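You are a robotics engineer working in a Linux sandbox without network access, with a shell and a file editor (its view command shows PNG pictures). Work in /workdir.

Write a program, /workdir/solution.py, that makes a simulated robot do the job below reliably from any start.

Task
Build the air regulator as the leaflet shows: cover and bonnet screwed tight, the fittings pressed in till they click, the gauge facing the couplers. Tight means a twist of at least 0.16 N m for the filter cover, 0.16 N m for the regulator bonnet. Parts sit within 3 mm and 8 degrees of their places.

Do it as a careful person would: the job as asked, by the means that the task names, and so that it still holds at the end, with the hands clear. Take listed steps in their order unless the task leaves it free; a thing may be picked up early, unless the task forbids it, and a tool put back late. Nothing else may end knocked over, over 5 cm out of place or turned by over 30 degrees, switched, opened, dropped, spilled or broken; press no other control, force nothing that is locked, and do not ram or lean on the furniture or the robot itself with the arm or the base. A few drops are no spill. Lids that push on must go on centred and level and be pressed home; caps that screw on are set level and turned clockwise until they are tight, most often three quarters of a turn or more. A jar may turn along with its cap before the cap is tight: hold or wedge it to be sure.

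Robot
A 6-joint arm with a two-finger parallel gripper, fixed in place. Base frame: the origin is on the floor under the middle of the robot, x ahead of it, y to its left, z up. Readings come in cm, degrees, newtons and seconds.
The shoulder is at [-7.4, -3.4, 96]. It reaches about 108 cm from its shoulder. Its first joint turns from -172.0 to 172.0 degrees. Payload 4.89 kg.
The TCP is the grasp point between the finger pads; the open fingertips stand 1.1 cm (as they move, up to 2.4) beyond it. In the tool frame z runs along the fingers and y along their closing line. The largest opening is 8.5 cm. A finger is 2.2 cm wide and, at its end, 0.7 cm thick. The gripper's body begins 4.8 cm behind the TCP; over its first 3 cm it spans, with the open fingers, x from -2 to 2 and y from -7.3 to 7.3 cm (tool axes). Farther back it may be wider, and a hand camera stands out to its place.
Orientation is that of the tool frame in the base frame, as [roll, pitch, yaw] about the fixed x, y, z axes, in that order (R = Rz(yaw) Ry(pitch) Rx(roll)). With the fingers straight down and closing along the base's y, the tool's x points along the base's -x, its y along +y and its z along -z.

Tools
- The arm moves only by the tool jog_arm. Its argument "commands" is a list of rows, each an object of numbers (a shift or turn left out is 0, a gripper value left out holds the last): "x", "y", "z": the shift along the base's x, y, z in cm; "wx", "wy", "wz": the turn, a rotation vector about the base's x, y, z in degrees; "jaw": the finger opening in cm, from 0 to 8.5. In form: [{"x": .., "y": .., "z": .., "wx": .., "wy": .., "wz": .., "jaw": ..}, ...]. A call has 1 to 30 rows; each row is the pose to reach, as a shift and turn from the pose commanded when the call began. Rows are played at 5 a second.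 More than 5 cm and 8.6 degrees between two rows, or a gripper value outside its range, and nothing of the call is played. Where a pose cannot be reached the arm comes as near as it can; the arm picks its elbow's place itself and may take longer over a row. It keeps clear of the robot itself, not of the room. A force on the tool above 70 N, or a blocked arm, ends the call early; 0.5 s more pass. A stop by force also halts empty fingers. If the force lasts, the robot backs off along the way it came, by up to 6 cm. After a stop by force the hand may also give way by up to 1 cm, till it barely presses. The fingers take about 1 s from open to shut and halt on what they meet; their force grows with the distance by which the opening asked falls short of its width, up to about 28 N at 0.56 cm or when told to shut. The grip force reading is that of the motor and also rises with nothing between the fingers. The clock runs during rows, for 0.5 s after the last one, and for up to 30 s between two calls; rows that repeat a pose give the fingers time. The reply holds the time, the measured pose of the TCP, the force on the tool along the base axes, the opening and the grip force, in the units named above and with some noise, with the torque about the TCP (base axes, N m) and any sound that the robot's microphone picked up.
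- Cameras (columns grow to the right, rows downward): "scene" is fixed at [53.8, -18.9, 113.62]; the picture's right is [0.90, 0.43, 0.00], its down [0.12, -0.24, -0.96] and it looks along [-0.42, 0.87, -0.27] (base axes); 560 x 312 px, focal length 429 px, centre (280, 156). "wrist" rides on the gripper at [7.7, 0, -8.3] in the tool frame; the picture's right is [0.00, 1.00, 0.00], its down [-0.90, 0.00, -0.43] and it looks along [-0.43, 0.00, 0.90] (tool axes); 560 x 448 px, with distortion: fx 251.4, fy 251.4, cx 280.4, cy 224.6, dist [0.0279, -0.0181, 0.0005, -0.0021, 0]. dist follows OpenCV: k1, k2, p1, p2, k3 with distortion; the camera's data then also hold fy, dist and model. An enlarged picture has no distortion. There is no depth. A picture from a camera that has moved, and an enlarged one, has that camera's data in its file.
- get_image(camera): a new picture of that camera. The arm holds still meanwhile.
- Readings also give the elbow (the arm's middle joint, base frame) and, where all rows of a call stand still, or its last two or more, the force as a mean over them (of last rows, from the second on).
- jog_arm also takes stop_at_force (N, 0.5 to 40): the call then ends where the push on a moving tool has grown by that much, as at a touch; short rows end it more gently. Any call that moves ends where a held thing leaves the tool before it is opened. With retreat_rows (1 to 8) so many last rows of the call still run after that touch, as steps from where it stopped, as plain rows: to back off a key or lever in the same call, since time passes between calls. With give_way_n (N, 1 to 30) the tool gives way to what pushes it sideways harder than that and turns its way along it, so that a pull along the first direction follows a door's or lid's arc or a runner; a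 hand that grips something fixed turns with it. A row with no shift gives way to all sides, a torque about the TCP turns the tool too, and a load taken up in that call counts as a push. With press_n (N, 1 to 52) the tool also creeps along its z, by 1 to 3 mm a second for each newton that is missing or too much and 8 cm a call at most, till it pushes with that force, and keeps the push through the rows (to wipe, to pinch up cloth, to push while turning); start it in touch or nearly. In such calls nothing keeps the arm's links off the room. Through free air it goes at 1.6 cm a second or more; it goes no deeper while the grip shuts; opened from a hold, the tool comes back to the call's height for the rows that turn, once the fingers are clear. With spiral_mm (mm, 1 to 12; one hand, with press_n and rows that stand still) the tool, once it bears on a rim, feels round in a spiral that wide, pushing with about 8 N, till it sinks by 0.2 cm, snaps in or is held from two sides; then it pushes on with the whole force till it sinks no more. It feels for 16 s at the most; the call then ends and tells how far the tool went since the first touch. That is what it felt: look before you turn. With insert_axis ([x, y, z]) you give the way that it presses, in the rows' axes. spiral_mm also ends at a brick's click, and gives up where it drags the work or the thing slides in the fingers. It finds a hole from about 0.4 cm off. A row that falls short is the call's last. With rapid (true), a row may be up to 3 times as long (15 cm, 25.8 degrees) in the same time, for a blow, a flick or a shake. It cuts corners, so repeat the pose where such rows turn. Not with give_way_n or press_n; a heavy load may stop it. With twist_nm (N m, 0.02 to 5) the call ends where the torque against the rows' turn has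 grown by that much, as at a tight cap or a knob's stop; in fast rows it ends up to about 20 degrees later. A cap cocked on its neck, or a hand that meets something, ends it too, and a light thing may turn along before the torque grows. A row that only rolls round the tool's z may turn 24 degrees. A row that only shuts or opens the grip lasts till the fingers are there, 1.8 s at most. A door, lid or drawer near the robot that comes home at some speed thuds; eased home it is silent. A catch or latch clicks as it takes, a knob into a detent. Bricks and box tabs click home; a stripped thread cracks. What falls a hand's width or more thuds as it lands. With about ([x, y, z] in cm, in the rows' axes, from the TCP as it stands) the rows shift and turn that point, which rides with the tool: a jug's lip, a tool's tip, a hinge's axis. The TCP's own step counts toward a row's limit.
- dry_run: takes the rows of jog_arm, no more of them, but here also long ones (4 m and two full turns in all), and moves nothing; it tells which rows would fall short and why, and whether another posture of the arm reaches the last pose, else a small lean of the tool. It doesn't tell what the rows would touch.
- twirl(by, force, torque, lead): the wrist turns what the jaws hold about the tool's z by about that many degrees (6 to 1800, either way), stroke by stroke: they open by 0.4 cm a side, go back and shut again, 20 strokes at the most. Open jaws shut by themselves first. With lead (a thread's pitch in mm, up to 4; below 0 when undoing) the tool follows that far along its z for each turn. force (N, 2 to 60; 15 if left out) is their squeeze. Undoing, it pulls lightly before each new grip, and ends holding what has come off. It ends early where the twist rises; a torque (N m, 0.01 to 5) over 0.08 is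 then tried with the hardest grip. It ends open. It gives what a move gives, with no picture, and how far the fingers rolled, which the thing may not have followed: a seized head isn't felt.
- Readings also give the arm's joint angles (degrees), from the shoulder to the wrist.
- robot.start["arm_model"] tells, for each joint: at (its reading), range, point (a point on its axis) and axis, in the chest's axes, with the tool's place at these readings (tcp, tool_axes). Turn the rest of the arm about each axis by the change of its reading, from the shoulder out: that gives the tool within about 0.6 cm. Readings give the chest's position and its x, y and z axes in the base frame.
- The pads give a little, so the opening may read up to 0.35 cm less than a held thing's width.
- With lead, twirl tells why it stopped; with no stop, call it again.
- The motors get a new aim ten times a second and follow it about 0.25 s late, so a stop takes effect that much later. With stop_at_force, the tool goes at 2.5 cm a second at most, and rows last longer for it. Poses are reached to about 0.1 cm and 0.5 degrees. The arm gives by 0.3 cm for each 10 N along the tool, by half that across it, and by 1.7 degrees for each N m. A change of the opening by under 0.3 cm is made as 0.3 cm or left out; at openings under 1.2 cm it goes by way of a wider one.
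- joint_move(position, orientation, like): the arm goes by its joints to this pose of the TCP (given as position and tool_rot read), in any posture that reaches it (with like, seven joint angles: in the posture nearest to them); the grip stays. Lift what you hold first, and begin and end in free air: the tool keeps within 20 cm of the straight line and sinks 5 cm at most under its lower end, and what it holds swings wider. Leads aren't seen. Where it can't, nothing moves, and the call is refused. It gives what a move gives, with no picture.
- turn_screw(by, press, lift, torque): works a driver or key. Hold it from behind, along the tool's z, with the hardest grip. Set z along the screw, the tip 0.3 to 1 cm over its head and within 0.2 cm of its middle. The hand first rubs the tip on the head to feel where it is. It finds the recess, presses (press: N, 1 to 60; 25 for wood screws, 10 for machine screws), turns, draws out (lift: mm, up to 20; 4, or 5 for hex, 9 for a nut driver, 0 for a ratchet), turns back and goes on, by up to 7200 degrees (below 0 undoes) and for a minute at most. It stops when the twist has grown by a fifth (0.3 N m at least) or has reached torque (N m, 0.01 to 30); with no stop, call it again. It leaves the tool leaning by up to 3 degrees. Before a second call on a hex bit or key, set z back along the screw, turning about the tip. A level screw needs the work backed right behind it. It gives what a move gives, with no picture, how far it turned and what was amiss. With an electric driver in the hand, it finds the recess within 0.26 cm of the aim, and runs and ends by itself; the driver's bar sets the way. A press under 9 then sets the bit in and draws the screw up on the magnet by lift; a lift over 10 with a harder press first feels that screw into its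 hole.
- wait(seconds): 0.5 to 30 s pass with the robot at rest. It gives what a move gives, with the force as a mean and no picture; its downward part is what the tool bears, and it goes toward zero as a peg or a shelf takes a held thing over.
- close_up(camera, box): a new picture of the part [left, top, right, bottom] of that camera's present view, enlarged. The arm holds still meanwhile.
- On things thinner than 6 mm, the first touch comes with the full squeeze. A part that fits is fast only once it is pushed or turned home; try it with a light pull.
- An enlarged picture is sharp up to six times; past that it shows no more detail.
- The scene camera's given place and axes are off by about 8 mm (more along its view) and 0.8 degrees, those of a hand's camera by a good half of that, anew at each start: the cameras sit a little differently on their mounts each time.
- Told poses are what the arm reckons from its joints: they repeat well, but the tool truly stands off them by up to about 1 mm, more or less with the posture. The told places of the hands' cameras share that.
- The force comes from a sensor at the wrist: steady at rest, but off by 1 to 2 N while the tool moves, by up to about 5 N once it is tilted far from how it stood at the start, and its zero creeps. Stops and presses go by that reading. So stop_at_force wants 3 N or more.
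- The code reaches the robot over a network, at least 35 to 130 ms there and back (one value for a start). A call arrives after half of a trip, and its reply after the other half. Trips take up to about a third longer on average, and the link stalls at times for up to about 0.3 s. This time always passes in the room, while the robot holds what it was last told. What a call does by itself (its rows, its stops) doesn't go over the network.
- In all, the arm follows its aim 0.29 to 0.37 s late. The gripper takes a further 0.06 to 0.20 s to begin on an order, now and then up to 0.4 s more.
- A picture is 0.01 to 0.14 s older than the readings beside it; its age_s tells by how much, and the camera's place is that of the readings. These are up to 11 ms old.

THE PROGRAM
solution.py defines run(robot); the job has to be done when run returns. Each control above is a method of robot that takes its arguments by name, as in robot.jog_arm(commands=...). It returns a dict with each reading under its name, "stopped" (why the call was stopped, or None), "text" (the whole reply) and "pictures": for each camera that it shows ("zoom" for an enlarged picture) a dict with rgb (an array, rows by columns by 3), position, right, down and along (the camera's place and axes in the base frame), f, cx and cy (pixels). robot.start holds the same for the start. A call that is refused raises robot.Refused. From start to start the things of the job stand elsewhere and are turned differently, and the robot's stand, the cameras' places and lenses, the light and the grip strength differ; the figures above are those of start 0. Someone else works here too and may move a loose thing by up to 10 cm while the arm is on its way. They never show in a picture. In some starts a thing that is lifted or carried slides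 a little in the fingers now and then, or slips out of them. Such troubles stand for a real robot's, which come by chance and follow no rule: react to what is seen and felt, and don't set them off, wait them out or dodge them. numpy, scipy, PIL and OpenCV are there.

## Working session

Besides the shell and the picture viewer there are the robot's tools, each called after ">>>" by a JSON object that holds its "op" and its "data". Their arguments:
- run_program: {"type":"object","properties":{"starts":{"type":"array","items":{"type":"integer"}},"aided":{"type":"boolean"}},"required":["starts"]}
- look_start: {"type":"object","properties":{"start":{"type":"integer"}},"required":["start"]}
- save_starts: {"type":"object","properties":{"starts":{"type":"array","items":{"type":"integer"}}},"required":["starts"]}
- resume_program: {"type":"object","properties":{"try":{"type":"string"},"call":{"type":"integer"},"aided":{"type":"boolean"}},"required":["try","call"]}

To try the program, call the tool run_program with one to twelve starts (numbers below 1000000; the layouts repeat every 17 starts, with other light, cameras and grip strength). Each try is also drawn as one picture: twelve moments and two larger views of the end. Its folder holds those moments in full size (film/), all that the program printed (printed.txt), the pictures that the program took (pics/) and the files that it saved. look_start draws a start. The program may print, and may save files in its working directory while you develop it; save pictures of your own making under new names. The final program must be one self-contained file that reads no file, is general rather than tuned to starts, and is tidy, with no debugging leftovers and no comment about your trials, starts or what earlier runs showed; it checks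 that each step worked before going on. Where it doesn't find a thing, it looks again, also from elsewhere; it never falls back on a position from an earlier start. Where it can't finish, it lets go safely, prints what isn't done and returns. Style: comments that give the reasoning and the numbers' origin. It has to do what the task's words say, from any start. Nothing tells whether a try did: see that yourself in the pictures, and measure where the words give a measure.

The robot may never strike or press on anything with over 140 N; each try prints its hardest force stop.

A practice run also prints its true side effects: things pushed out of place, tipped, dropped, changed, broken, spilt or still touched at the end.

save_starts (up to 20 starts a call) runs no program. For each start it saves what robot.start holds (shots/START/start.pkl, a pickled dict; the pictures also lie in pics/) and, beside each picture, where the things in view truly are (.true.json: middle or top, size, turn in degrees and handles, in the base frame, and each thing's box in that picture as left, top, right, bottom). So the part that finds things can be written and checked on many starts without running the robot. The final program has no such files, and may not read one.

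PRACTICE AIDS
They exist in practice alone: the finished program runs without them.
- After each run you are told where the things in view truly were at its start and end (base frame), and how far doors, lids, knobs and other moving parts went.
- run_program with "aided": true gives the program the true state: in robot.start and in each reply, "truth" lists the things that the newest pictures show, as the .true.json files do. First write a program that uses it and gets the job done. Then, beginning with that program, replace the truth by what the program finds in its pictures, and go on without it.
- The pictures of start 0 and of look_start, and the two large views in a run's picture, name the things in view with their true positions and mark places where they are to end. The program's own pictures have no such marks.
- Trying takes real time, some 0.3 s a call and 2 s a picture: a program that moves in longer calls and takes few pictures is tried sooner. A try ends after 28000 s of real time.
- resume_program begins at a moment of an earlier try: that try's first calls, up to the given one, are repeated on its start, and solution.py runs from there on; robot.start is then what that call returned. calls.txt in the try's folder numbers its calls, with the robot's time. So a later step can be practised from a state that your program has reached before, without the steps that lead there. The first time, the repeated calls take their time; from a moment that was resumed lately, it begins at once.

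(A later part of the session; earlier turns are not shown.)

View /tmp/a.png

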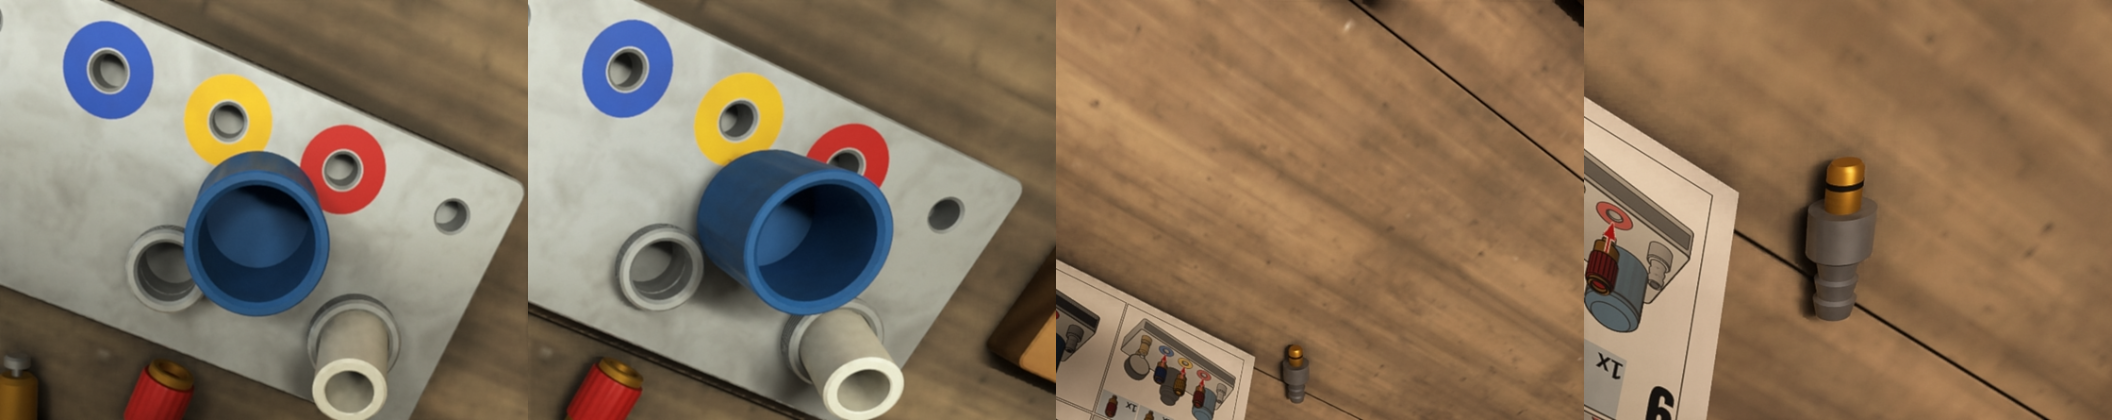

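```bash
cd /workdir/dev; wc -l p*.py; cat p45_find.py
```

```text
    28 p00_head.py
   218 p10_arm.py
   325 p20_shapes.py
   263 p30_vision.py
   130 p40_scene.py
   258 p45_find.py
   202 p50_hand.py
   223 p60_grasps.py
   663 p70_job.py
  2310 total

# ----------------------------------------------------------------------------
# Finding things in pictures
# ----------------------------------------------------------------------------

LEAST_OUTLINE = 0.4  # the share of an outline that has to be found; stray edges give up to a third


def peaks(picture, name, point, radius, floor):
    """The pixels where a patch of that radius is most like the material, best first."""
    size = radius * picture.scale_at(point)
    shrink = max(1, int(size / 2))
    smooth = cv2.GaussianBlur(picture.like(name)[::shrink, ::shrink], (0, 0), size / shrink)
    window = np.ones((2 * int(2 * size / shrink) + 1,) * 2, np.uint8)
    rows, columns = np.nonzero((smooth >= cv2.dilate(smooth, window)) & (smooth > floor))
    return (np.column_stack([columns, rows]) * shrink)[np.argsort(-smooth[rows, columns])]


def find_block(picture, top):
    """The block's pose from its red, yellow and blue rings, or None. `top` is its likely height."""
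    middle = picture.at_height(picture.centre, top)
    red, yellow, blue = (picture.at_height(peaks(picture, name, middle, 0.9, 0.3)[:20], top) for name in RINGS)
    best, span = (0.45, None), PORTS["blue"][0] - PORTS["red"][0]
    for r, y, b in itertools.product(red, yellow, blue):
        if abs(math.dist(r, b) / span - 1) < 0.2 and math.dist((r + b) / 2, y) < 0.9:
            centre = picture.eye + ((r + y + b) / 3 - picture.eye) * span / math.dist(r, b)
            guess = pose(centre, turn(UP * azimuth(b - r))) @ pose((0, -PORTS["yellow"][1], 0))
            freedoms = on_level(0.5, 4) + [slide(unit(centre - picture.eye), 2.5)]
            place, quality = fit([picture], RING_MARKS, guess, freedoms)
            best = max(best, (quality, place), key=lambda pair: pair[0])
    return best[1]


def rings_match(pictures, block, hidden):
    """Whether those of the rings that should show have their colours there."""
    values, out = [], np.array([heading(angle) for angle in range(0, 360, 20)])
    for picture, ring in itertools.product(pictures, RINGS):
        points = carry(block, (*PORTS[ring], 0) + 1.2 * out)
        pixels = picture.project(points)
        columns, rows = pixels[picture.shows(pixels) & ~hidden(points, picture.eye)].round().astype(int).T
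        values += list(picture.like(ring)[rows, columns])
    return len(values) < 18 or np.mean(values) > 0.3


def colour_match(picture, part, place, shifts=np.zeros((1, 2)), hidden=None, alone=True):
    """How well a part at `place` explains the picture's colours, for each of the pixel shifts.

    It is 1 where each visible point has its material and, for a part that rests `alone` on the
    wood, the halo has none of the part's main one.
    """
    towards = unit(carry(inverse(place), picture.eye) - part.middle)
    points, materials, weights, halo = part.looks(tuple(np.round(towards * 4)))
    world = carry(place, np.vstack([points, halo]))
    pixels = picture.project(world) + shifts[:, None]
    seen = picture.shows(pixels, 0)
    if hidden is not None:
        seen &= ~hidden(world, picture.eye)
    columns, rows = np.clip(pixels + 0.5, 0, picture.size - 1).astype(int).T
    layers = np.r_[materials, np.full(len(halo), MATERIALS.index(part.colour))]
    likeness = picture.likeness[layers[:, None], rows, columns].T * seen
    count = len(points)
    inside = likeness[:, :count] @ weights / np.maximum(seen[:, :count] @ weights, 0.7 if alone else 0.3)
    return inside - 0.8 * alone * likeness[:, count:].sum(1) / np.maximum(seen[:, count:].sum(1), 0.5 * len(halo))


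def is_upright(place):
    return abs(place[2, 2]) > 0.9


def in_view(picture, part, place, hidden):
    """Whether nearly all of a part at `place` would show in the picture."""
    points = carry(place, part.points[::9])
    return np.mean(picture.shows(picture.project(points)) & ~hidden(points, picture.eye)) > 0.8


def rate(pictures, part, place, quality, hidden, alone=True):
    """A fitted part's score from its colours and its edges; a true find has 0.6 to 0.9."""
    match = np.mean([colour_match(picture, part, place, hidden=hidden, alone=alone)[0] for picture in pictures])
    return 0.65 * match + 0.35 * quality if alone else 0.4 * match + 0.6 * quality


def any_way(part, place, reach):
    """The freedoms of a part that rests on nothing known. Only the gauge's roll shows."""
    axes = place[:3, :3 if part is GAUGE else 2].T
    return [slide(axis, reach) for axis in np.eye(3)] + [swing(axis, 25 * reach) for axis in axes]


def settle(pictures, part, place, reach, hidden, table):
    """Fit a resting part to the pictures that show it. Returns its pose, its score, and the share
    of its outline that was found."""
    pictures = [p for p in pictures if p.shows(p.project(carry(place, part.middle)), 10)] or pictures
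    pictures = [p for p in pictures if in_view(p, part, place, hidden)] or pictures
    alone = part.rests_on(table, place)
    if alone or len(pictures) < 2:
        freedoms = on_level(reach, 20 * reach)[:2 if is_upright(place) else 3]
    else:
        freedoms = any_way(part, place, reach)
    place, quality = fit(pictures, part, place, freedoms, hidden)
    return place, rate(pictures, part, place, quality, hidden, alone), quality


def clues(part):
    """The materials by which a part is looked for. With its dial up, the gauge shows little of its case."""
    return [part.colour] + ["white"] * (part is GAUGE)


def guesses(picture, part, material, rests, floor, hidden, alone=True):
    """Rough poses of a part in one of the `rests` on a floor of that height, wherever one of its
    materials shows. Each comes after its colour match."""
    own = part.points[part.materials == MATERIALS.index(material)]
    core, radius = own.mean(0), np.hypot(own[:, 0], own[:, 1]).max()
    seeds = peaks(picture, material, picture.at_height(picture.centre, floor), 0.55 * min(radius, part.radius), 0.4)
    seeds = seeds[~hidden(picture.at_height(seeds, floor + part.radius), picture.eye)][:8]
    steps = np.array(list(itertools.product(np.linspace(-1.2, 1.2, 9), repeat=2)))
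    for seed, rest in itertools.product(seeds, rests):
        height = floor + carry(rest, core)[2]
        spot = picture.at_height(seed, height)
        shifts = steps * picture.scale_at(spot)
        for yaw in range(0, 360, 360 if is_upright(rest) else 15):
            place = pose(rotation=turn(UP * yaw)) @ rest
            place = shifted(place, spot - carry(place, core))
            scores = colour_match(picture, part, place, shifts, alone=alone)
            moved = picture.at_height(seed + shifts[scores.argmax()], height) - spot
            yield scores.max(), shifted(place, moved)


def distinct(rough, part, count):
    """The best rough poses that differ from one another."""
    chosen = []
    for match, place in sorted(rough, key=lambda guess: -guess[0]):
        if match < 0.4 or len(chosen) == count:
            break
        if not any(math.dist(carry(place, part.middle), carry(other, part.middle)) < 1.2
                   and angle_between(place[:3, 2], other[:3, 2]) < 40
                   and (part is not GAUGE or angle_between(place[:3, 0], other[:3, 0]) < 40) for other in chosen):
            chosen.append(place)
    return chosen


def overlaps(part, place, solids, depth=0.05):
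    points = carry(place, part.points[::5])
    return any(np.mean(solid.distance(points) < -depth) > 0.08 for solid in solids)


def take_stock(scene, pictures):
    """Bring the places of the loose parts up to date. Returns the parts that were seen."""
    hidden, claims = behind(scene.fixed()), []
    for part in (part for part in PARTS if part not in scene.fitted):
        rough = [guess for picture, material in itertools.product(pictures, clues(part))
                 for guess in guesses(picture, part, material, part.rests, scene.table, hidden)]
        for start in distinct(rough, part, 10):
            place, score, _ = settle(pictures, part, start, 0.5, hidden, scene.table)
            # From one side, a part in an odd posture can pass for another one.
            odd = not np.allclose(place[2, :3], part.rests[0][2, :3], atol=0.05)
            claims.append((score - 0.05 * odd, part, place, True))
        known = scene.places.pop(part, None)
        if known is not None:
            place, score, _ = settle(pictures, part, known, 0.4, hidden, scene.table)
            claims.append((score, part, place, True))
            if not any(in_view(picture, part, known, hidden) for picture in pictures):
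                claims.append((0.75, part, known, False))  # out of sight, it is taken to have stayed
    seen, taken = set(), []
    for score, part, place, sighted in sorted(claims, key=lambda claim: -claim[0]):
        if score > 0.5 and part not in scene.places and not overlaps(part, place, taken):
            scene.places[part] = place
            taken += solids_of(part, place)
            seen |= {part} if sighted else set()
    return seen


def find_perched(scene, pictures, part):
    """The score and the pose of a part that lies on other things, leans against them, or sticks
    askew in its port."""
    solids = scene.solids(part)
    hidden, rough = behind(solids), []
    sides = [turn((roll, 0, 0)) @ -UP for roll in range(0, 360, 45 if part is GAUGE else 360)]
    rests = [lying(part.radius, slope, x) for slope in (-50, -25, 0, 25, 50) for x in sides]
    rests += [STANDING, upside_down(part.length)]
    # The nipple's steel is much like the block's, but its brass stem shows.
    for picture, material in itertools.product(pictures, ["brass"] if part is NIPPLE else clues(part)):
        found = guesses(picture, part, material, rests, scene.block[2, 3], hidden, part is not NIPPLE)
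        for place in distinct(found, part, 16):
            # How far along the line of sight it lies is told by the other pictures.
            ray = unit(carry(place, part.middle) - picture.eye)
            places = [shifted(place, ray * step) for step in np.arange(-2, 4.9, 0.4)]
            rough += [(np.mean([colour_match(p, part, place, hidden=hidden, alone=False) for p in pictures]), place)
                      for place in places if not overlaps(part, place, solids, 0.4)]
    in_port = [scene.port(part.port, part.seat + height) for height in (0.4, 1.2)]
    best = (0.0, None)
    for start in in_port + distinct(rough, part, 12):
        place, _ = fit(pictures, part, start, any_way(part, start, 0.7), hidden)
        place, quality = fit(pictures, part, place, any_way(part, place, 0.3), hidden)
        points = carry(place, part.points[::5])
        shown = np.mean([p.shows(p.project(points)) & ~hidden(points, p.eye) for p in pictures])
        free = points[:, 2].min() > scene.table - 0.3 and not overlaps(part, place, solids, 0.2)
        if quality > LEAST_OUTLINE and shown > 0.5 and (free or any(start is other for other in in_port)):
            best = max(best, (rate(pictures, part, place, quality, hidden, False), place), key=lambda pair: pair[0])
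    # The filter element and the spring are alike at both ends.
    if part in (FILTER, SPRING) and best[0] and best[1][2, 2] < 0:
        return best[0], best[1] @ upside_down(part.length)
    return best


class TableMap:
    """The pictures of the table, laid out flat round the block."""

    CELL, HALF = 0.25, (56, 40)

    def __init__(self, pictures, block):
        self.pictures = pictures
        self.corner = block @ pose((-self.HALF[0], -self.HALF[1], -BLOCK_HEIGHT))
        x, y = np.meshgrid(*(np.arange(0, 2 * half, self.CELL) for half in self.HALF))
        self.points = carry(self.corner, np.dstack([x, y, 0 * x]))

    def layer(self, material, height):
        """The likeness to a material, for things of that height; 0 where nothing was seen."""
        total, weights = 0.0, 1e-6
        for picture in self.pictures:
            pixels = picture.project(self.points + UP * height).astype(np.float32)
            weight = picture.shows(pixels) / np.sum((self.points - picture.eye)[..., :2] ** 2 + 50, -1) ** 2 * 1e6
            total = total + weight * cv2.remap(picture.like(material), pixels, None, cv2.INTER_LINEAR)
            weights = weights + weight
        return np.float32(total / weights)

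    def rectangles(self, layer, half, yaws, open_back=False):
        """The poses and scores of rectangles that are filled and have an empty border, best first."""
        steps = np.arange(-int((half[0] + 2) / self.CELL), int((half[0] + 2) / self.CELL) + 1) * self.CELL
        grid = np.dstack([*np.meshgrid(steps, steps), np.zeros((len(steps),) * 2)])
        scores = []
        for yaw in yaws:
            x, y, _ = np.moveaxis(grid @ turn(UP * yaw), -1, 0)
            beyond = np.maximum(np.abs(x) - half[0], np.abs(y) - half[1])
            inside, border = beyond < 0, (beyond >= 0) & (beyond < 1.2) & ((y < half[1]) | (not open_back))
            scores.append(cv2.filter2D(layer, -1, np.float32(inside / inside.sum() - border / border.sum())))
        best, turns = np.max(scores, 0), np.argmax(scores, 0)
        while True:
            cell = np.unravel_index(best.argmax(), best.shape)
            place = pose(self.points[cell], turn(UP * yaws[turns[cell]]) @ self.corner[:3, :3])
            yield place, best[cell]
            best[Solid(place, (half[0] + 2, half[1] + 2, 1)).distance(self.points) < 0] = -1

    def stands(self):
        """The wooden stands as solids."""
        found = self.rectangles(self.layer("stand", STAND_HEIGHT), STAND_HALF, np.arange(0, 180, 3))
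        tops = [fit(self.pictures, STAND_MARKS, shifted(place, UP * STAND_HEIGHT), on_level(0.5, 5))[0]
                for place, score in itertools.islice(found, 3) if score > 0.4]
        return [slab(top, np.add(STAND_HALF, 0.1), STAND_HEIGHT) for top in tops]

    def leaflet(self):
        """The leaflet, and the room behind it, as solids. The white card is found by its lower edge."""
        strip = (LEAFLET_HALF[0], 0.75)
        place, score = next(self.rectangles(self.layer("white", 0), strip, np.arange(-24, 24.1, 1.5), True))
        if score < 0.45:
            return []
        foot = place @ pose((0, -strip[1], 0))
        card = foot @ pose(rotation=turn((-LEAFLET_LEAN, 0, 0))) @ pose((0, 3.8, LEAFLET_HALF[1] - 2))
        wall = pose(carry(foot, (0, LEAFLET_DEPTH, 0)), self.corner[:3, :3]) @ pose((0, 20, 0))
        return [Solid(card, (LEAFLET_HALF[0] + 0.6, 4, LEAFLET_HALF[1] + 2.3)), Solid(wall, (100, 20, 100))]
```

```bash
cd /workdir/dev; cat p70_job.py
```

```text
# ----------------------------------------------------------------------------
# Keeping track of the workplace
# ----------------------------------------------------------------------------

class Lookout:
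    """Takes the pictures from which the scene is built and kept up to date."""

    TABLE = 75.0  # an ordinary table's height; it only aims the first pictures
    HALF_WIDTH = 48.0  # the workplace to either side of the block; a wall and other work lie beyond

    def __init__(self, hand):
        self.hand, self.scene = hand, None

    def front(self):
        return azimuth(-self.scene.block[:3, 1])

    def sweep_for_block(self):
        """Sweep the table from high up till the block shows. Returns its rough pose."""
        for radius, bearing in itertools.product((64, 48, 80), (58, 20, 40, 90, -15, -50)):
            try:
                self.hand.face(heading(bearing) * radius + UP * self.TABLE, 50, [bearing + 180])
            except Trouble:
                continue
            picture = self.hand.shoot()
            block = find_block(picture, self.TABLE + BLOCK_HEIGHT)
            if block is not None:
                self.hand.wood = picture.wood
                return block
        raise Trouble("the block was not found")

    def set_up(self):
        """Find the block, and calibrate the camera on its rings and on the fingers."""
        hand = self.hand
        block = self.sweep_for_block()
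        self.scene = hand.scene = Scene(block)
        # Till the leaflet has been seen, the hand keeps out of the room behind the block.
        self.scene.surroundings = [Solid(block @ pose((0, 40, 0)), (90, 22, 26))]
        views, pads = [], []
        for side, lean, distance in ((85, 0, 24), (0, 0, 32), (-85, 0, 24), (0, 35, 22)):
            try:
                hand.face(self.scene.port("yellow")[:3, 3], distance,
                          [self.front() + side, self.front() + 0.7 * side], (lean, lean + 10))
            except Trouble:
                continue
            views.append(hand.shoot(carry(block, list(itertools.product((-9, 9), (-6, 5), (0,))))))
        for gap in (3.0, 7.5):
            hand.go([hand.aim] * 3, gap)
            tip = fingertip(gap)
            corners = list(itertools.product((PAD_HALF,), (-gap / 2 - 1.4, gap / 2 + 1.4), (tip + 0.4, tip - 4.3)))
            pads.append((hand.shoot(carry(hand.tool, corners)), hand.tool, hand.gap))
        hand.correction, block = calibrate(views, block, pads)
        surroundings = self.scene.surroundings
        self.scene = hand.scene = Scene(block)
        self.scene.surroundings = surroundings

    def survey(self, side=0, distance=44, beyond=()):
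        """Look over the whole workplace: the stands, the leaflet and the loose parts."""
        scene, pictures = self.scene, []
        for x, y in ((0, -12), (-33, -12), (-33, 13), (0, 13), (33, 13), (33, -12), *beyond):
            spot = carry(scene.block, (x, y, -BLOCK_HEIGHT))
            try:
                yaws = [self.front() + side + k for k in (0, 30, -30)] + [azimuth(spot) + 180]
                self.hand.face(spot, distance, yaws)
            except Trouble:
                continue
            pictures.append(self.hand.shoot())
        table = TableMap(pictures, scene.block)
        leaflet = table.leaflet() if pictures else []
        if not leaflet:
            raise Trouble("the leaflet was not found")
        scene.surroundings = table.stands() + leaflet
        right = Solid(scene.block @ pose((self.HALF_WIDTH + 26, 0, 0)), (20, 100, 8))
        scene.surroundings.append(right)
        take_stock(scene, pictures)
        # A part that lies farther out shows that there is room for a hand over it.
        reach = min([carry(inverse(scene.block) @ place, part.middle)[0] for part, place in scene.places.items()],
                    default=0)
        scene.surroundings.append(Solid(scene.block @ pose((min(-self.HALF_WIDTH, reach - 9) - 20, 0, 0)),
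                                        (20, 100, 100)))

    def look_at(self, point, field, distance=27, side=0, leans=(0, 12, 24, 36, 46)):
        """Two pictures of the `field`, from places 12 cm apart; the second gives depth."""
        hand, towards = self.hand, azimuth(point - self.hand.kinematics.base) + 180
        hand.face(point, distance, [towards + side + k for k in (0, 25, -25, 50, -50)], leans)
        pictures = [hand.shoot(field)]
        for step in (-12, 12, -7, 7):
            goal = shifted(hand.aim, step * hand.aim[:3, 1])
            if hand.reaches([goal])[0] and hand.way_to(goal):
                hand.travel(goal)
                return pictures + [hand.shoot(field)]
        return pictures

    def confirm(self, part):
        """Look closely at the place where a loose part should be. Returns whether it surely is there."""
        scene = self.scene
        for side in (0, 45):
            if part in scene.places:
                self.hand.last_seen = last = carry(scene.places[part], part.middle)
                pictures = self.look_at(last, around(last, 7), side=side)
                seen = take_stock(scene, pictures)
                # One that has moved far was seen from the side only.
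                if part in seen and math.dist(last, carry(scene.places[part], part.middle)) < 4:
                    _, score, quality = settle(pictures, part, scene.places[part], 0.2, behind(scene.solids(part)),
                                               scene.table)
                    note("confirm", part=part.name, score=score, q=quality, place=scene.places[part])
                    # A wrong posture can match the colours, but not the outline as well.
                    if quality > 0.45 or score > 0.7 or self.search_on_top(part, pictures, score):
                        return True
        return False

    def search_near(self, part, side):
        """Look round the place where a part was last seen: on the table, then on top of things."""
        if self.hand.last_seen is not None:
            spot = self.hand.last_seen * (1, 1, 0) + UP * self.scene.table
            pictures = self.look_at(spot, around(spot, 15), 38, side)
            if part not in take_stock(self.scene, pictures) and side:
                self.search_on_top(part, pictures)

    def search_on_top(self, part, pictures, to_beat=0.55):
        """Returns whether the pictures show the part on or against other things."""
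        score, place = find_perched(self.scene, pictures, part)
        note("perched", part=part.name, score=score, **({} if place is None else dict(place=place)))
        if score > to_beat:
            self.scene.places[part] = place
        return score > to_beat

    def search_block(self, part, side):
        """Look whether a part has dropped into its port, or onto the block."""
        pictures = self.look_at_block(side=side)
        seat = self.scene.port(part.port, part.seat + 0.5)
        if not self.find_in_port(pictures, part, spins(seat, 30 if part is GAUGE else 360)):
            self.search_on_top(part, pictures)

    def find(self, part):
        """Look closely at a part. Where it is not, look round that place, on the block and everywhere."""
        edge = [(x, -31) for x in (33, 0, -33)] + [(-56, -14), (-56, 13)]  # a round part can roll that far
        searches = [lambda: None, lambda: self.search_near(part, 0), lambda: self.search_block(part, 0),
                    lambda: self.survey(beyond=edge), lambda: self.search_near(part, 70),
                    lambda: self.search_block(part, -70), lambda: self.survey(70, 40, edge)]
        for search in searches:
            search()
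            if part in self.scene.fitted or self.confirm(part):
                return
        # A doubtful sighting is still worth going to: the look before each grasp will tell.
        if part not in self.scene.places:
            raise Trouble(f"the {part.name} was not found")

    def fit_block(self, pictures, hiders=(), reach=0.6):
        """Follow the block, which is loose. Returns whether it showed where it should."""
        scene = self.scene
        hidden = behind([*hiders, *scene.on_block()])
        block, quality = fit(pictures, BLOCK_MARKS, scene.block, on_level(reach, 5 * reach), hidden)
        found = quality > 0.42 and rings_match(pictures, block, hidden)
        note("block", q=quality, found=found, shift=(block - scene.block)[:3, 3], turn=gap_between(block, scene.block)[1])
        if found:
            scene.move_block(block)
        return found

    def look_at_block(self, side=0):
        """Two pictures of the block, to which it is fitted anew."""
        scene, hand = self.scene, self.hand
        for _ in range(2):
            corners = carry(scene.block, list(itertools.product((-11.5, 11.5), (-6, 6), (0, 6))))
            pictures = self.look_at(scene.block[:3, 3], corners, 30, side, (12, 24, 0, 36))
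            if self.fit_block(pictures) or self.fit_block(pictures, reach=2.0):
                return pictures
            hand.face(scene.block[:3, 3], 44, [self.front(), self.front() + 30, self.front() - 30])
            block = find_block(hand.shoot(), scene.block[2, 3])
            if block is not None:
                scene.move_block(shifted(block, UP * (scene.block - block)[2, 3]))
        raise Trouble("the block was lost from sight")

    def measure(self, pictures, part, expected):
        """The score of a part in its port, and its pose there."""
        scene, port = self.scene, self.scene.port(part.port)
        hidden = behind(scene.fixed(part))
        shifts = [slide(axis, reach) for axis, reach in zip(np.eye(3), (0.4, 0.4, 0.8))]
        turns = [swing(UP, 20)] if part is GAUGE else []
        place, _ = fit(pictures, part, expected, shifts + turns, hidden)
        place, quality = fit(pictures, part, place, [np.multiply(row, 0.3) for row in shifts + turns]
                             + [swing(axis, 5) for axis in np.eye(3)[:2]], hidden)
        score = rate(pictures, part, place, quality, hidden, alone=False)
        local = inverse(port) @ place
        off = carry(local, part.middle) - part.middle
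        note("measure", part=part.name, q=quality, score=score, off=off, tilt=angle_between(place[:3, 2], UP),
             yaw=azimuth(local[:3, 0]))
        return score * (math.hypot(*off[:2]) < 0.3), port @ pose(UP * off[2], turn(UP * azimuth(local[:3, 0])))

    def find_in_port(self, pictures, part, starts):
        """Returns whether the pictures show the part in its port; it then counts as fitted."""
        score, place = max((self.measure(pictures, part, start) for start in starts), key=lambda pair: pair[0])
        if score > 0.48:
            self.scene.places[part] = place
            self.scene.fitted.add(part)
        return score > 0.48

    def check(self, *parts):
        """Look whether the parts sit in their ports. One that shows from neither side counts as lost."""
        scene = self.scene
        scene.fitted.update(parts)
        for side in (0, 50, -50):
            pictures = self.look_at_block(side=side)
            parts = [part for part in parts if not self.find_in_port(pictures, part, [scene.places[part]])]
            if not parts:
                return
        for part in parts:
            scene.fitted.discard(part)
            self.hand.last_seen = scene.places.pop(part)[:3, 3]
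        raise Trouble(f"the {parts[0].name} is not in its port")

    def find_dial(self):
        """Look from the front whether the gauge shows its dial or its back; from above they are alike."""
        place = self.scene.places[GAUGE]
        dial = carry(place, DIAL)
        self.hand.face(dial, 24, [self.front() + k for k in (0, 20, -20)], (35, 25, 45, 15))
        picture = self.hand.shoot(around(dial, 5))
        note("dial", a=[round(float(colour_match(picture, GAUGE, spun, alone=False)[0]), 2) for spun in spins(place, 180)])
        self.scene.places[GAUGE] = max(spins(place, 180),
                                       key=lambda spun: colour_match(picture, GAUGE, spun, alone=False)[0])


# ----------------------------------------------------------------------------
# The job
# ----------------------------------------------------------------------------

class Fitter:
    """Brings the parts to their ports and makes them fast."""

    TWIST = 0.25  # N m: half as much again as the task asks for
    PITCH = 1.6  # mm: a cap sinks by its 0.5 cm in about 1100 degrees

    def __init__(self, hand, lookout):
        self.hand, self.lookout, self.scene = hand, lookout, lookout.scene
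        self.traced = None  # the held part's edges, as they showed when it was taken
        self.taken_at = None  # the tool's pose at that time
        self.clicks = 0  # how many clicks had been heard before the newest part came to its port
        self.rolled = 0.0  # how far the newest cap has been turned on
        self.cocked = None  # a cap that went tight before it was down

    # -- Taking and leaving ---------------------------------------------------

    def hiders(self, part):
        return behind(fingers(self.hand.tool, self.hand.gap) + self.scene.fixed(part))

    def picture_of(self, part, place):
        return self.hand.shoot(around(carry(place, part.middle), part.length / 2 + 1.5))

    def rise(self):
        """Straight up, till the hand is clear of the loose parts, and by 2 cm at least."""
        hand = self.hand
        height = max(2, hand.cruising(hand.aim, outline(hand.jaw, hand.held, hand.grip)))
        hand.go(line(hand.aim, shifted(hand.aim, UP * height), 1.5))

    def close_on(self, part, tool, width):
        """Come straight down to `tool` and shut the fingers."""
        hand = self.hand
        if hand.go(line(hand.aim, tool, 0.5), stop_at_force=6):
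            hand.stops.append(hand.tool)
            self.rise()
            raise Trouble(f"the fingers met something on the way to the {part.name}")
        hand.go([tool] * 3, max(0, width - 1))
        note("closed", gap=hand.gap, width=width, force=hand.force)
        if not -0.4 < hand.gap - width < 0.25:
            hand.stops.append(tool)
            hand.go([tool] * 2, max(hand.gap, width) + LETTING_GO)
            self.rise()
            raise Trouble(f"the fingers missed the {part.name}")

    def take(self, part, grasp):
        hand, place = self.hand, grasp.place
        hand.travel(shifted(grasp.tool, UP * max(3, hand.cruising(grasp.tool, outline(grasp.opening)))),
                    grasp.opening)
        # Someone may have moved it meanwhile; and from here the camera sees it best.
        picture = self.picture_of(part, place)
        found, _, quality = settle([picture], part, place, 0.4, self.hiders(part), self.scene.table)
        distance, angle = gap_between(found @ pose(part.middle), place @ pose(part.middle))
        note("hover", part=part.name, score=quality, distance=distance, angle=angle, place=found)
        # In the hand's shadow colours tell little, so the outline decides.
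        if quality < LEAST_OUTLINE or distance > 0.45 or angle > 7:
< truncated lines 281-378 >
...       planner.refresh()
            seat = planner.seat_for(hand.grip, hand.width, hand.aim)
            if seat is None:
                raise Trouble(f"there is no room to set the {part.name} in")
            over = shifted(seat, UP * (self.entry(part) + 2 - release_height(part))) @ inverse(hand.grip)
            hand.travel(shifted(over, UP * max(0, hand.cruising(over, outline(hand.gap, part, hand.grip)))))
            block, grip = scene.block, hand.grip
            picture = hand.shoot(around(scene.port(part.port)[:3, 3], 7))
            hiders = fingers(hand.tool, hand.gap) + solids_of(part, hand.tool @ grip)
            if not self.lookout.fit_block([picture], hiders) and not looked:
                # The block has moved, or too little of it shows past the fingers.
                self.lookout.look_at_block()
                looked = True
                continue
            self.check_grip()
            seat = scene.block @ inverse(block) @ seat
            distance, angle = gap_between(over, shifted(seat, UP * (self.entry(part) + 2 - release_height(part)))
                                          @ inverse(hand.grip))
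            if distance < 0.4 and angle < 1.2:
                return seat
        raise Trouble(f"the {part.name} does not stay still over its port")

    def set_in(self, planner):
        """Lower the held part into its port and let it go."""
        hand, part = self.hand, self.hand.held
        entry, release = self.entry(part), release_height(part)
        # A cap goes down till it rests on its thread.
        beyond = 0.2 if part.kind == "cap" else 0.0
        # The part's height is known to about 0.27 cm. A fitting is brought nearer than that,
        # since it springs back out if it is let go with its O-ring on the port's rim.
        slack = 0.12 if part.kind == "fitting" else 0.27

        def height():
            return self.scene.over_block(hand.tool @ hand.grip)

        def caught(by):
            return release + by < height() < entry + 0.15

        for _ in range(2):
            goal = shifted(self.aim_at_port(planner), -UP * beyond) @ inverse(hand.grip)
            near = shifted(goal, UP * (entry + 0.4 - release + beyond))
            above = shifted(goal, UP * (hand.aim - goal)[2, 3])
            hand.go([above])
            hand.go(line(above, near, 0.5) + line(near, goal, 0.15), stop_at_force=4)
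            note("lowered", part=part.name, stopped=hand.reply["stopped"], height=height(), force=hand.force)
            # A chamfer takes 7 N to draw the loose block into line, and an O-ring 9 N to enter.
            # The arm gives under that, so it is told to go the rest of the way once more.
            stopped = None
            for _ in range(3):
                if caught(slack) and not stopped:
                    stopped = hand.go(line(hand.aim, shifted(hand.aim, UP * (goal - hand.tool)[2, 3]), 0.1),
                                      stop_at_force=13)
                    note("firmer", stopped=stopped, height=height(), force=hand.force)
            if caught(0.27):
                hand.go([hand.aim] * 2, press_n=12, spiral_mm=4, insert_axis=[0, 0, -1])
                hand.aim = hand.tool
                note("spiral", height=height(), force=hand.force, text=hand.reply["stopped"])
            if height() <= release + 0.27:
                return self.let_go()
            self.rise()
        raise Trouble(f"the {part.name} does not go into its port")

    def shove(self, part):
        """Move a part that the fingers cannot get round into the open, with their shut tips."""
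        hand, place = self.hand, self.scene.places[part]
        tool, move = Planner(hand, part).shove(place)
        if tool is None:
            raise Trouble(f"the {part.name} cannot be taken where it lies")
        note("shove", move=move, tool=tool)
        hand.travel(shifted(tool, UP * max(2, hand.cruising(tool, outline(0.0)))), 0.0)
        touched = hand.go(line(hand.aim, tool, 0.2), stop_at_force=4)
        start = shifted(hand.aim, -UP * 0.2) if touched else tool  # the arm's give turns 0.2 cm into 5 N
        hand.go([start] * 2 + line(start, shifted(start, move), 0.25), stop_at_force=8 + 5 * bool(touched))
        note("shoved", force=hand.force, stopped=hand.reply["stopped"], tool=hand.tool)
        self.scene.places[part] = shifted(place, (hand.tool - tool)[:3, 3] * (1, 1, 0))
        self.rise()

    def make_room(self, part):
        """Lay a neighbour aside that keeps the fingers from the part, or else shove the part."""
        scene = self.scene
        here = carry(scene.places[part], part.middle)
        near = [other for other in scene.places if other is not part and other not in scene.fitted
                and math.dist(here, carry(scene.places[other], other.middle)) < 7]
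        for other in sorted(near, key=lambda other: math.dist(here, carry(scene.places[other], other.middle))):
            planner = Planner(self.hand, other)
            _, grasp, goal = planner.detour(planner.picks(scene.places[other]), away=here)
            if grasp is not None:
                self.take(other, grasp)
                return self.lay_down(goal @ inverse(grasp.grip))
        self.shove(part)

    def bring(self, part):
        """Find the part, lay it down anew where that is needed, and set it in."""
        scene = self.scene
        for relaid in range(4):
            self.lookout.find(part)
            if part in scene.fitted:
                return
            planner = Planner(self.hand, part)
            picks = planner.picks(scene.places[part])
            score, grasp = planner.direct(picks)
            note("plan", part=part.name, picks=len(picks), score=score, lean=grasp and grasp.lean,
                 bite=grasp and grasp.bite, place=scene.places[part])
            if grasp is None or (score < Planner.GOOD and not relaid):
                # A spot that has not served once is not tried again.
                away = carry(scene.places[part], part.middle) if relaid else None
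                better, first, goal = planner.detour(picks, away)
                note("detour", score=better, width=first and first.width, lean=first and first.lean)
                if better > score + 0.3:
                    self.take(part, first)
                    self.lay_down(goal @ inverse(first.grip))
                    continue
            if grasp is None:
                self.make_room(part)
                continue
            self.take(part, grasp)
            self.set_in(planner)
            return self.lookout.check(part)
        raise Trouble(f"the {part.name} does not come to lie well")

    # -- Making fast ----------------------------------------------------------

    def come_over(self, part, tools, gap, costs=0.0):
        """Go over the one of these plumb poses that leaves most room. Returns that pose."""
        hand, planner = self.hand, Planner(self.hand, part)
        q, _ = hand.kinematics.solve(np.concatenate([[hand.aim], tools]))
        merits = merit(planner.room(tools, gap)) - 0.0007 * np.abs(q[1:] - q[0]).sum(1) - costs
        if merits.max() == -np.inf:
            raise Trouble(f"there is no room over the {part.name}")
        tool = tools[merits.argmax()]
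        top = carry(self.scene.places[part], UP * part.length)[2]
        hand.travel(shifted(tool, UP * (top + 1.5 + fingertip(gap) - tool[2, 3])), gap)
        return tool

    def plumb(self, part, height, gap):
        """The tool straight over the part, with the fingertips at that height on it."""
        return self.scene.places[part] @ pose(UP * (height + fingertip(gap)), frame(-UP, (1, 0, 0)))

    def push(self, part, force):
        """Push straight down. Returns whether that force was reached."""
        hand = self.hand
        depth = self.above_seat(part) + hand.GIVE * force + 0.7
        return hand.go(line(hand.aim, shifted(hand.aim, -UP * depth), max(0.1, depth / 29)), stop_at_force=force)

    def press(self, part):
        """Press a fitting home with the shut fingertips."""
        hand = self.hand
        tool = self.come_over(part, spins(self.plumb(part, part.length + 0.3, 0), 15), 0.0)
        for force in (22, 32, 40):
            hand.go(line(hand.aim, tool, 0.5), stop_at_force=6)
            felt = self.push(part, force)
            note("pushed", part=part.name, stopped=felt, heard=hand.reply.get("heard"), force=hand.force,
                 height=hand.tool[2, 3] - self.scene.block[2, 3])
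            hand.go(line(hand.aim, shifted(tool, UP), 1.0))
            if self.has_clicked():
                self.scene.places[part] = shifted(self.scene.places[part], -UP * self.above_seat(part))
                return
        # A push fit takes 30 N at most: if it lies on its seat now, only the sound was missed.
        self.lookout.check(part)
        if not felt or self.above_seat(part) > 0.2:
            raise Trouble(f"the {part.name} did not click")
        print(f"The {part.name} is on its seat, but no click was heard.")

    def face_gauge(self):
        """Take the gauge by its flat faces, turn its dial to the front and press it home."""
        hand, scene, hold = self.hand, self.scene, GAUGE.holds[1]
        place = scene.places[GAUGE]
        tools = spins(self.plumb(GAUGE, 4.2, hold.width) @ pose(rotation=turn(UP * 90)), 180)
        ends = scene.port("gauge", scene.over_block(place)) @ inverse(place) @ tools
        (q, _), (q_end, _) = hand.kinematics.solve(tools), hand.kinematics.solve(ends)
        costs = 0.005 * np.abs(q_end - q).sum(1) + np.where(hand.reaches(ends), 0, np.inf)
        tool = self.come_over(GAUGE, tools, hold.width + 1.6, costs)
        self.close_on(GAUGE, tool, hold.width)
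        end = scene.port("gauge", scene.over_block(place)) @ inverse(place) @ tool
        hand.go(thinned(tool, hand.sweep(tool, end)) + [end], twist_nm=0.3)
        note("turned", stopped=hand.reply["stopped"], torque=hand.reply["wrist_torque"])
        scene.places[GAUGE] = hand.tool @ inverse(tool) @ place
        if not self.has_clicked() and self.dial_error() < 4:
            self.push(GAUGE, 22)
        hand.go([hand.aim] * 3, hold.width + 1.2)
        hand.go(line(hand.aim, shifted(hand.aim, UP * 4), 1.0))
        self.lookout.check(GAUGE)
        self.lookout.find_dial()
        if self.dial_error() > 4:
            raise Trouble("the gauge does not face the couplers")

    def screw(self, part):
        """Screw a cap on from above till the wrist feels the twist."""
        hand, hold = self.hand, part.holds[0]
        planner = Planner(hand, part)
        # Between strokes the fingers open by up to 1 cm a side, and they go all the way round.
        for bite in (2.6, 2.2, 1.9, 1.6, 1.3):
            tools = spins(self.plumb(part, hold.line[-1, 2] - bite, hold.width), 15)
            rooms = planner.room(pose(-UP * THREAD) @ tools, hold.width + 2)
            if rooms[rooms > -np.inf].min(initial=1) > LEAST_ROOM:
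                break
        tool = self.come_over(part, tools, hold.width + 1.4)
        self.close_on(part, tool, hold.width)
        if part is self.cocked:
            # Turned back, it drops level onto its thread.
            hand.twirl(by=-720, force=20, lead=-self.PITCH)
            hand.go(line(hand.aim, shifted(hand.aim, UP * (tool - hand.aim)[2, 3]), 0.15), stop_at_force=4)
            self.rolled = 0.0
        for _ in range(4):
            tight = "torque asked" in hand.twirl(by=600, force=20, torque=self.TWIST, lead=self.PITCH)
            self.rolled += hand.reply.get("fingers rolled", 0.0)
            if tight:
                break
        hand.go(line(hand.aim, shifted(hand.aim, UP * 5), 1.0))
        self.lookout.check(part)
        # The thread has three turns. A cap that is tight within two, and still high, sits cocked.
        self.cocked = part if tight and self.rolled < 720 and self.above_seat(part) > 0.1 else None
        if not tight or self.cocked:
            raise Trouble(f"the {part.name} is not screwed home")

    def has_clicked(self):
        return self.hand.clicks > self.clicks

    def above_seat(self, part):
        return self.scene.over_block(self.scene.places[part]) - part.seat

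    def dial_error(self):
        return angle_between(self.scene.places[GAUGE][:3, 0], self.scene.port("gauge")[:3, 0])

    def is_placed(self, part):
        """Whether the newest look showed the part on its seat, and the dial within half of the task's
        8 degrees. Pictures tell a height to 0.3 cm; a part that has caught on something is 0.6 cm high or more."""
        return (part in self.scene.fitted and self.above_seat(part) < 0.45
                and (part is not GAUGE or self.dial_error() < 4))

    def install(self, part):
        scene = self.scene
        if part in scene.fitted:
            self.lookout.check(part)
        else:
            self.clicks, self.rolled = self.hand.clicks, 0.0
            self.bring(part)
        if part is GAUGE and not (self.has_clicked() and self.is_placed(part)):
            self.face_gauge()
        if part.kind == "cap":
            self.screw(part)
        elif part.kind == "fitting" and not (self.has_clicked() and self.is_placed(part)):
            self.press(part)
        if not self.is_placed(part):
            if part.kind == "insert":
                scene.fitted.discard(part)  # it has to be taken and set in anew
            raise Trouble(f"the {part.name} is not down on its seat")
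        scene.places[part] = shifted(scene.places[part], -UP * self.above_seat(part))


def persist(step, tries, recover=lambda: None):
    """Run a step till it goes through without trouble."""
    for left in reversed(range(tries)):
        try:
            return step()
        except Trouble as trouble:
            print("Trouble:", trouble)
            with contextlib.suppress(Trouble):
                recover()
            if not left:
                raise


def run(robot):
    hand = Hand(robot)
    lookout, undone = Lookout(hand), list(PARTS)
    try:
        persist(lookout.set_up, 3)
        persist(lookout.survey, 2)
        fitter = Fitter(hand, lookout)
        for _ in range(3):
            for part in list(undone):
                hand.stops.clear()
                persist(functools.partial(fitter.install, part), 15, fitter.recover)
                undone.remove(part)
                print("Fitted:", part.name)
            # The last look, from well above the block, also leaves the hand clear of it.
            outer = [part for part in PARTS if part.kind != "insert"]
            with contextlib.suppress(Trouble):
                lookout.check(*outer)
            undone = [part for part in outer if not fitter.is_placed(part)]
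            if not undone:
                break
    except Trouble as trouble:
        print("Stopped:", trouble)
    print("Not done: " + ", ".join(part.name for part in undone) if undone else "The regulator is built.")
```

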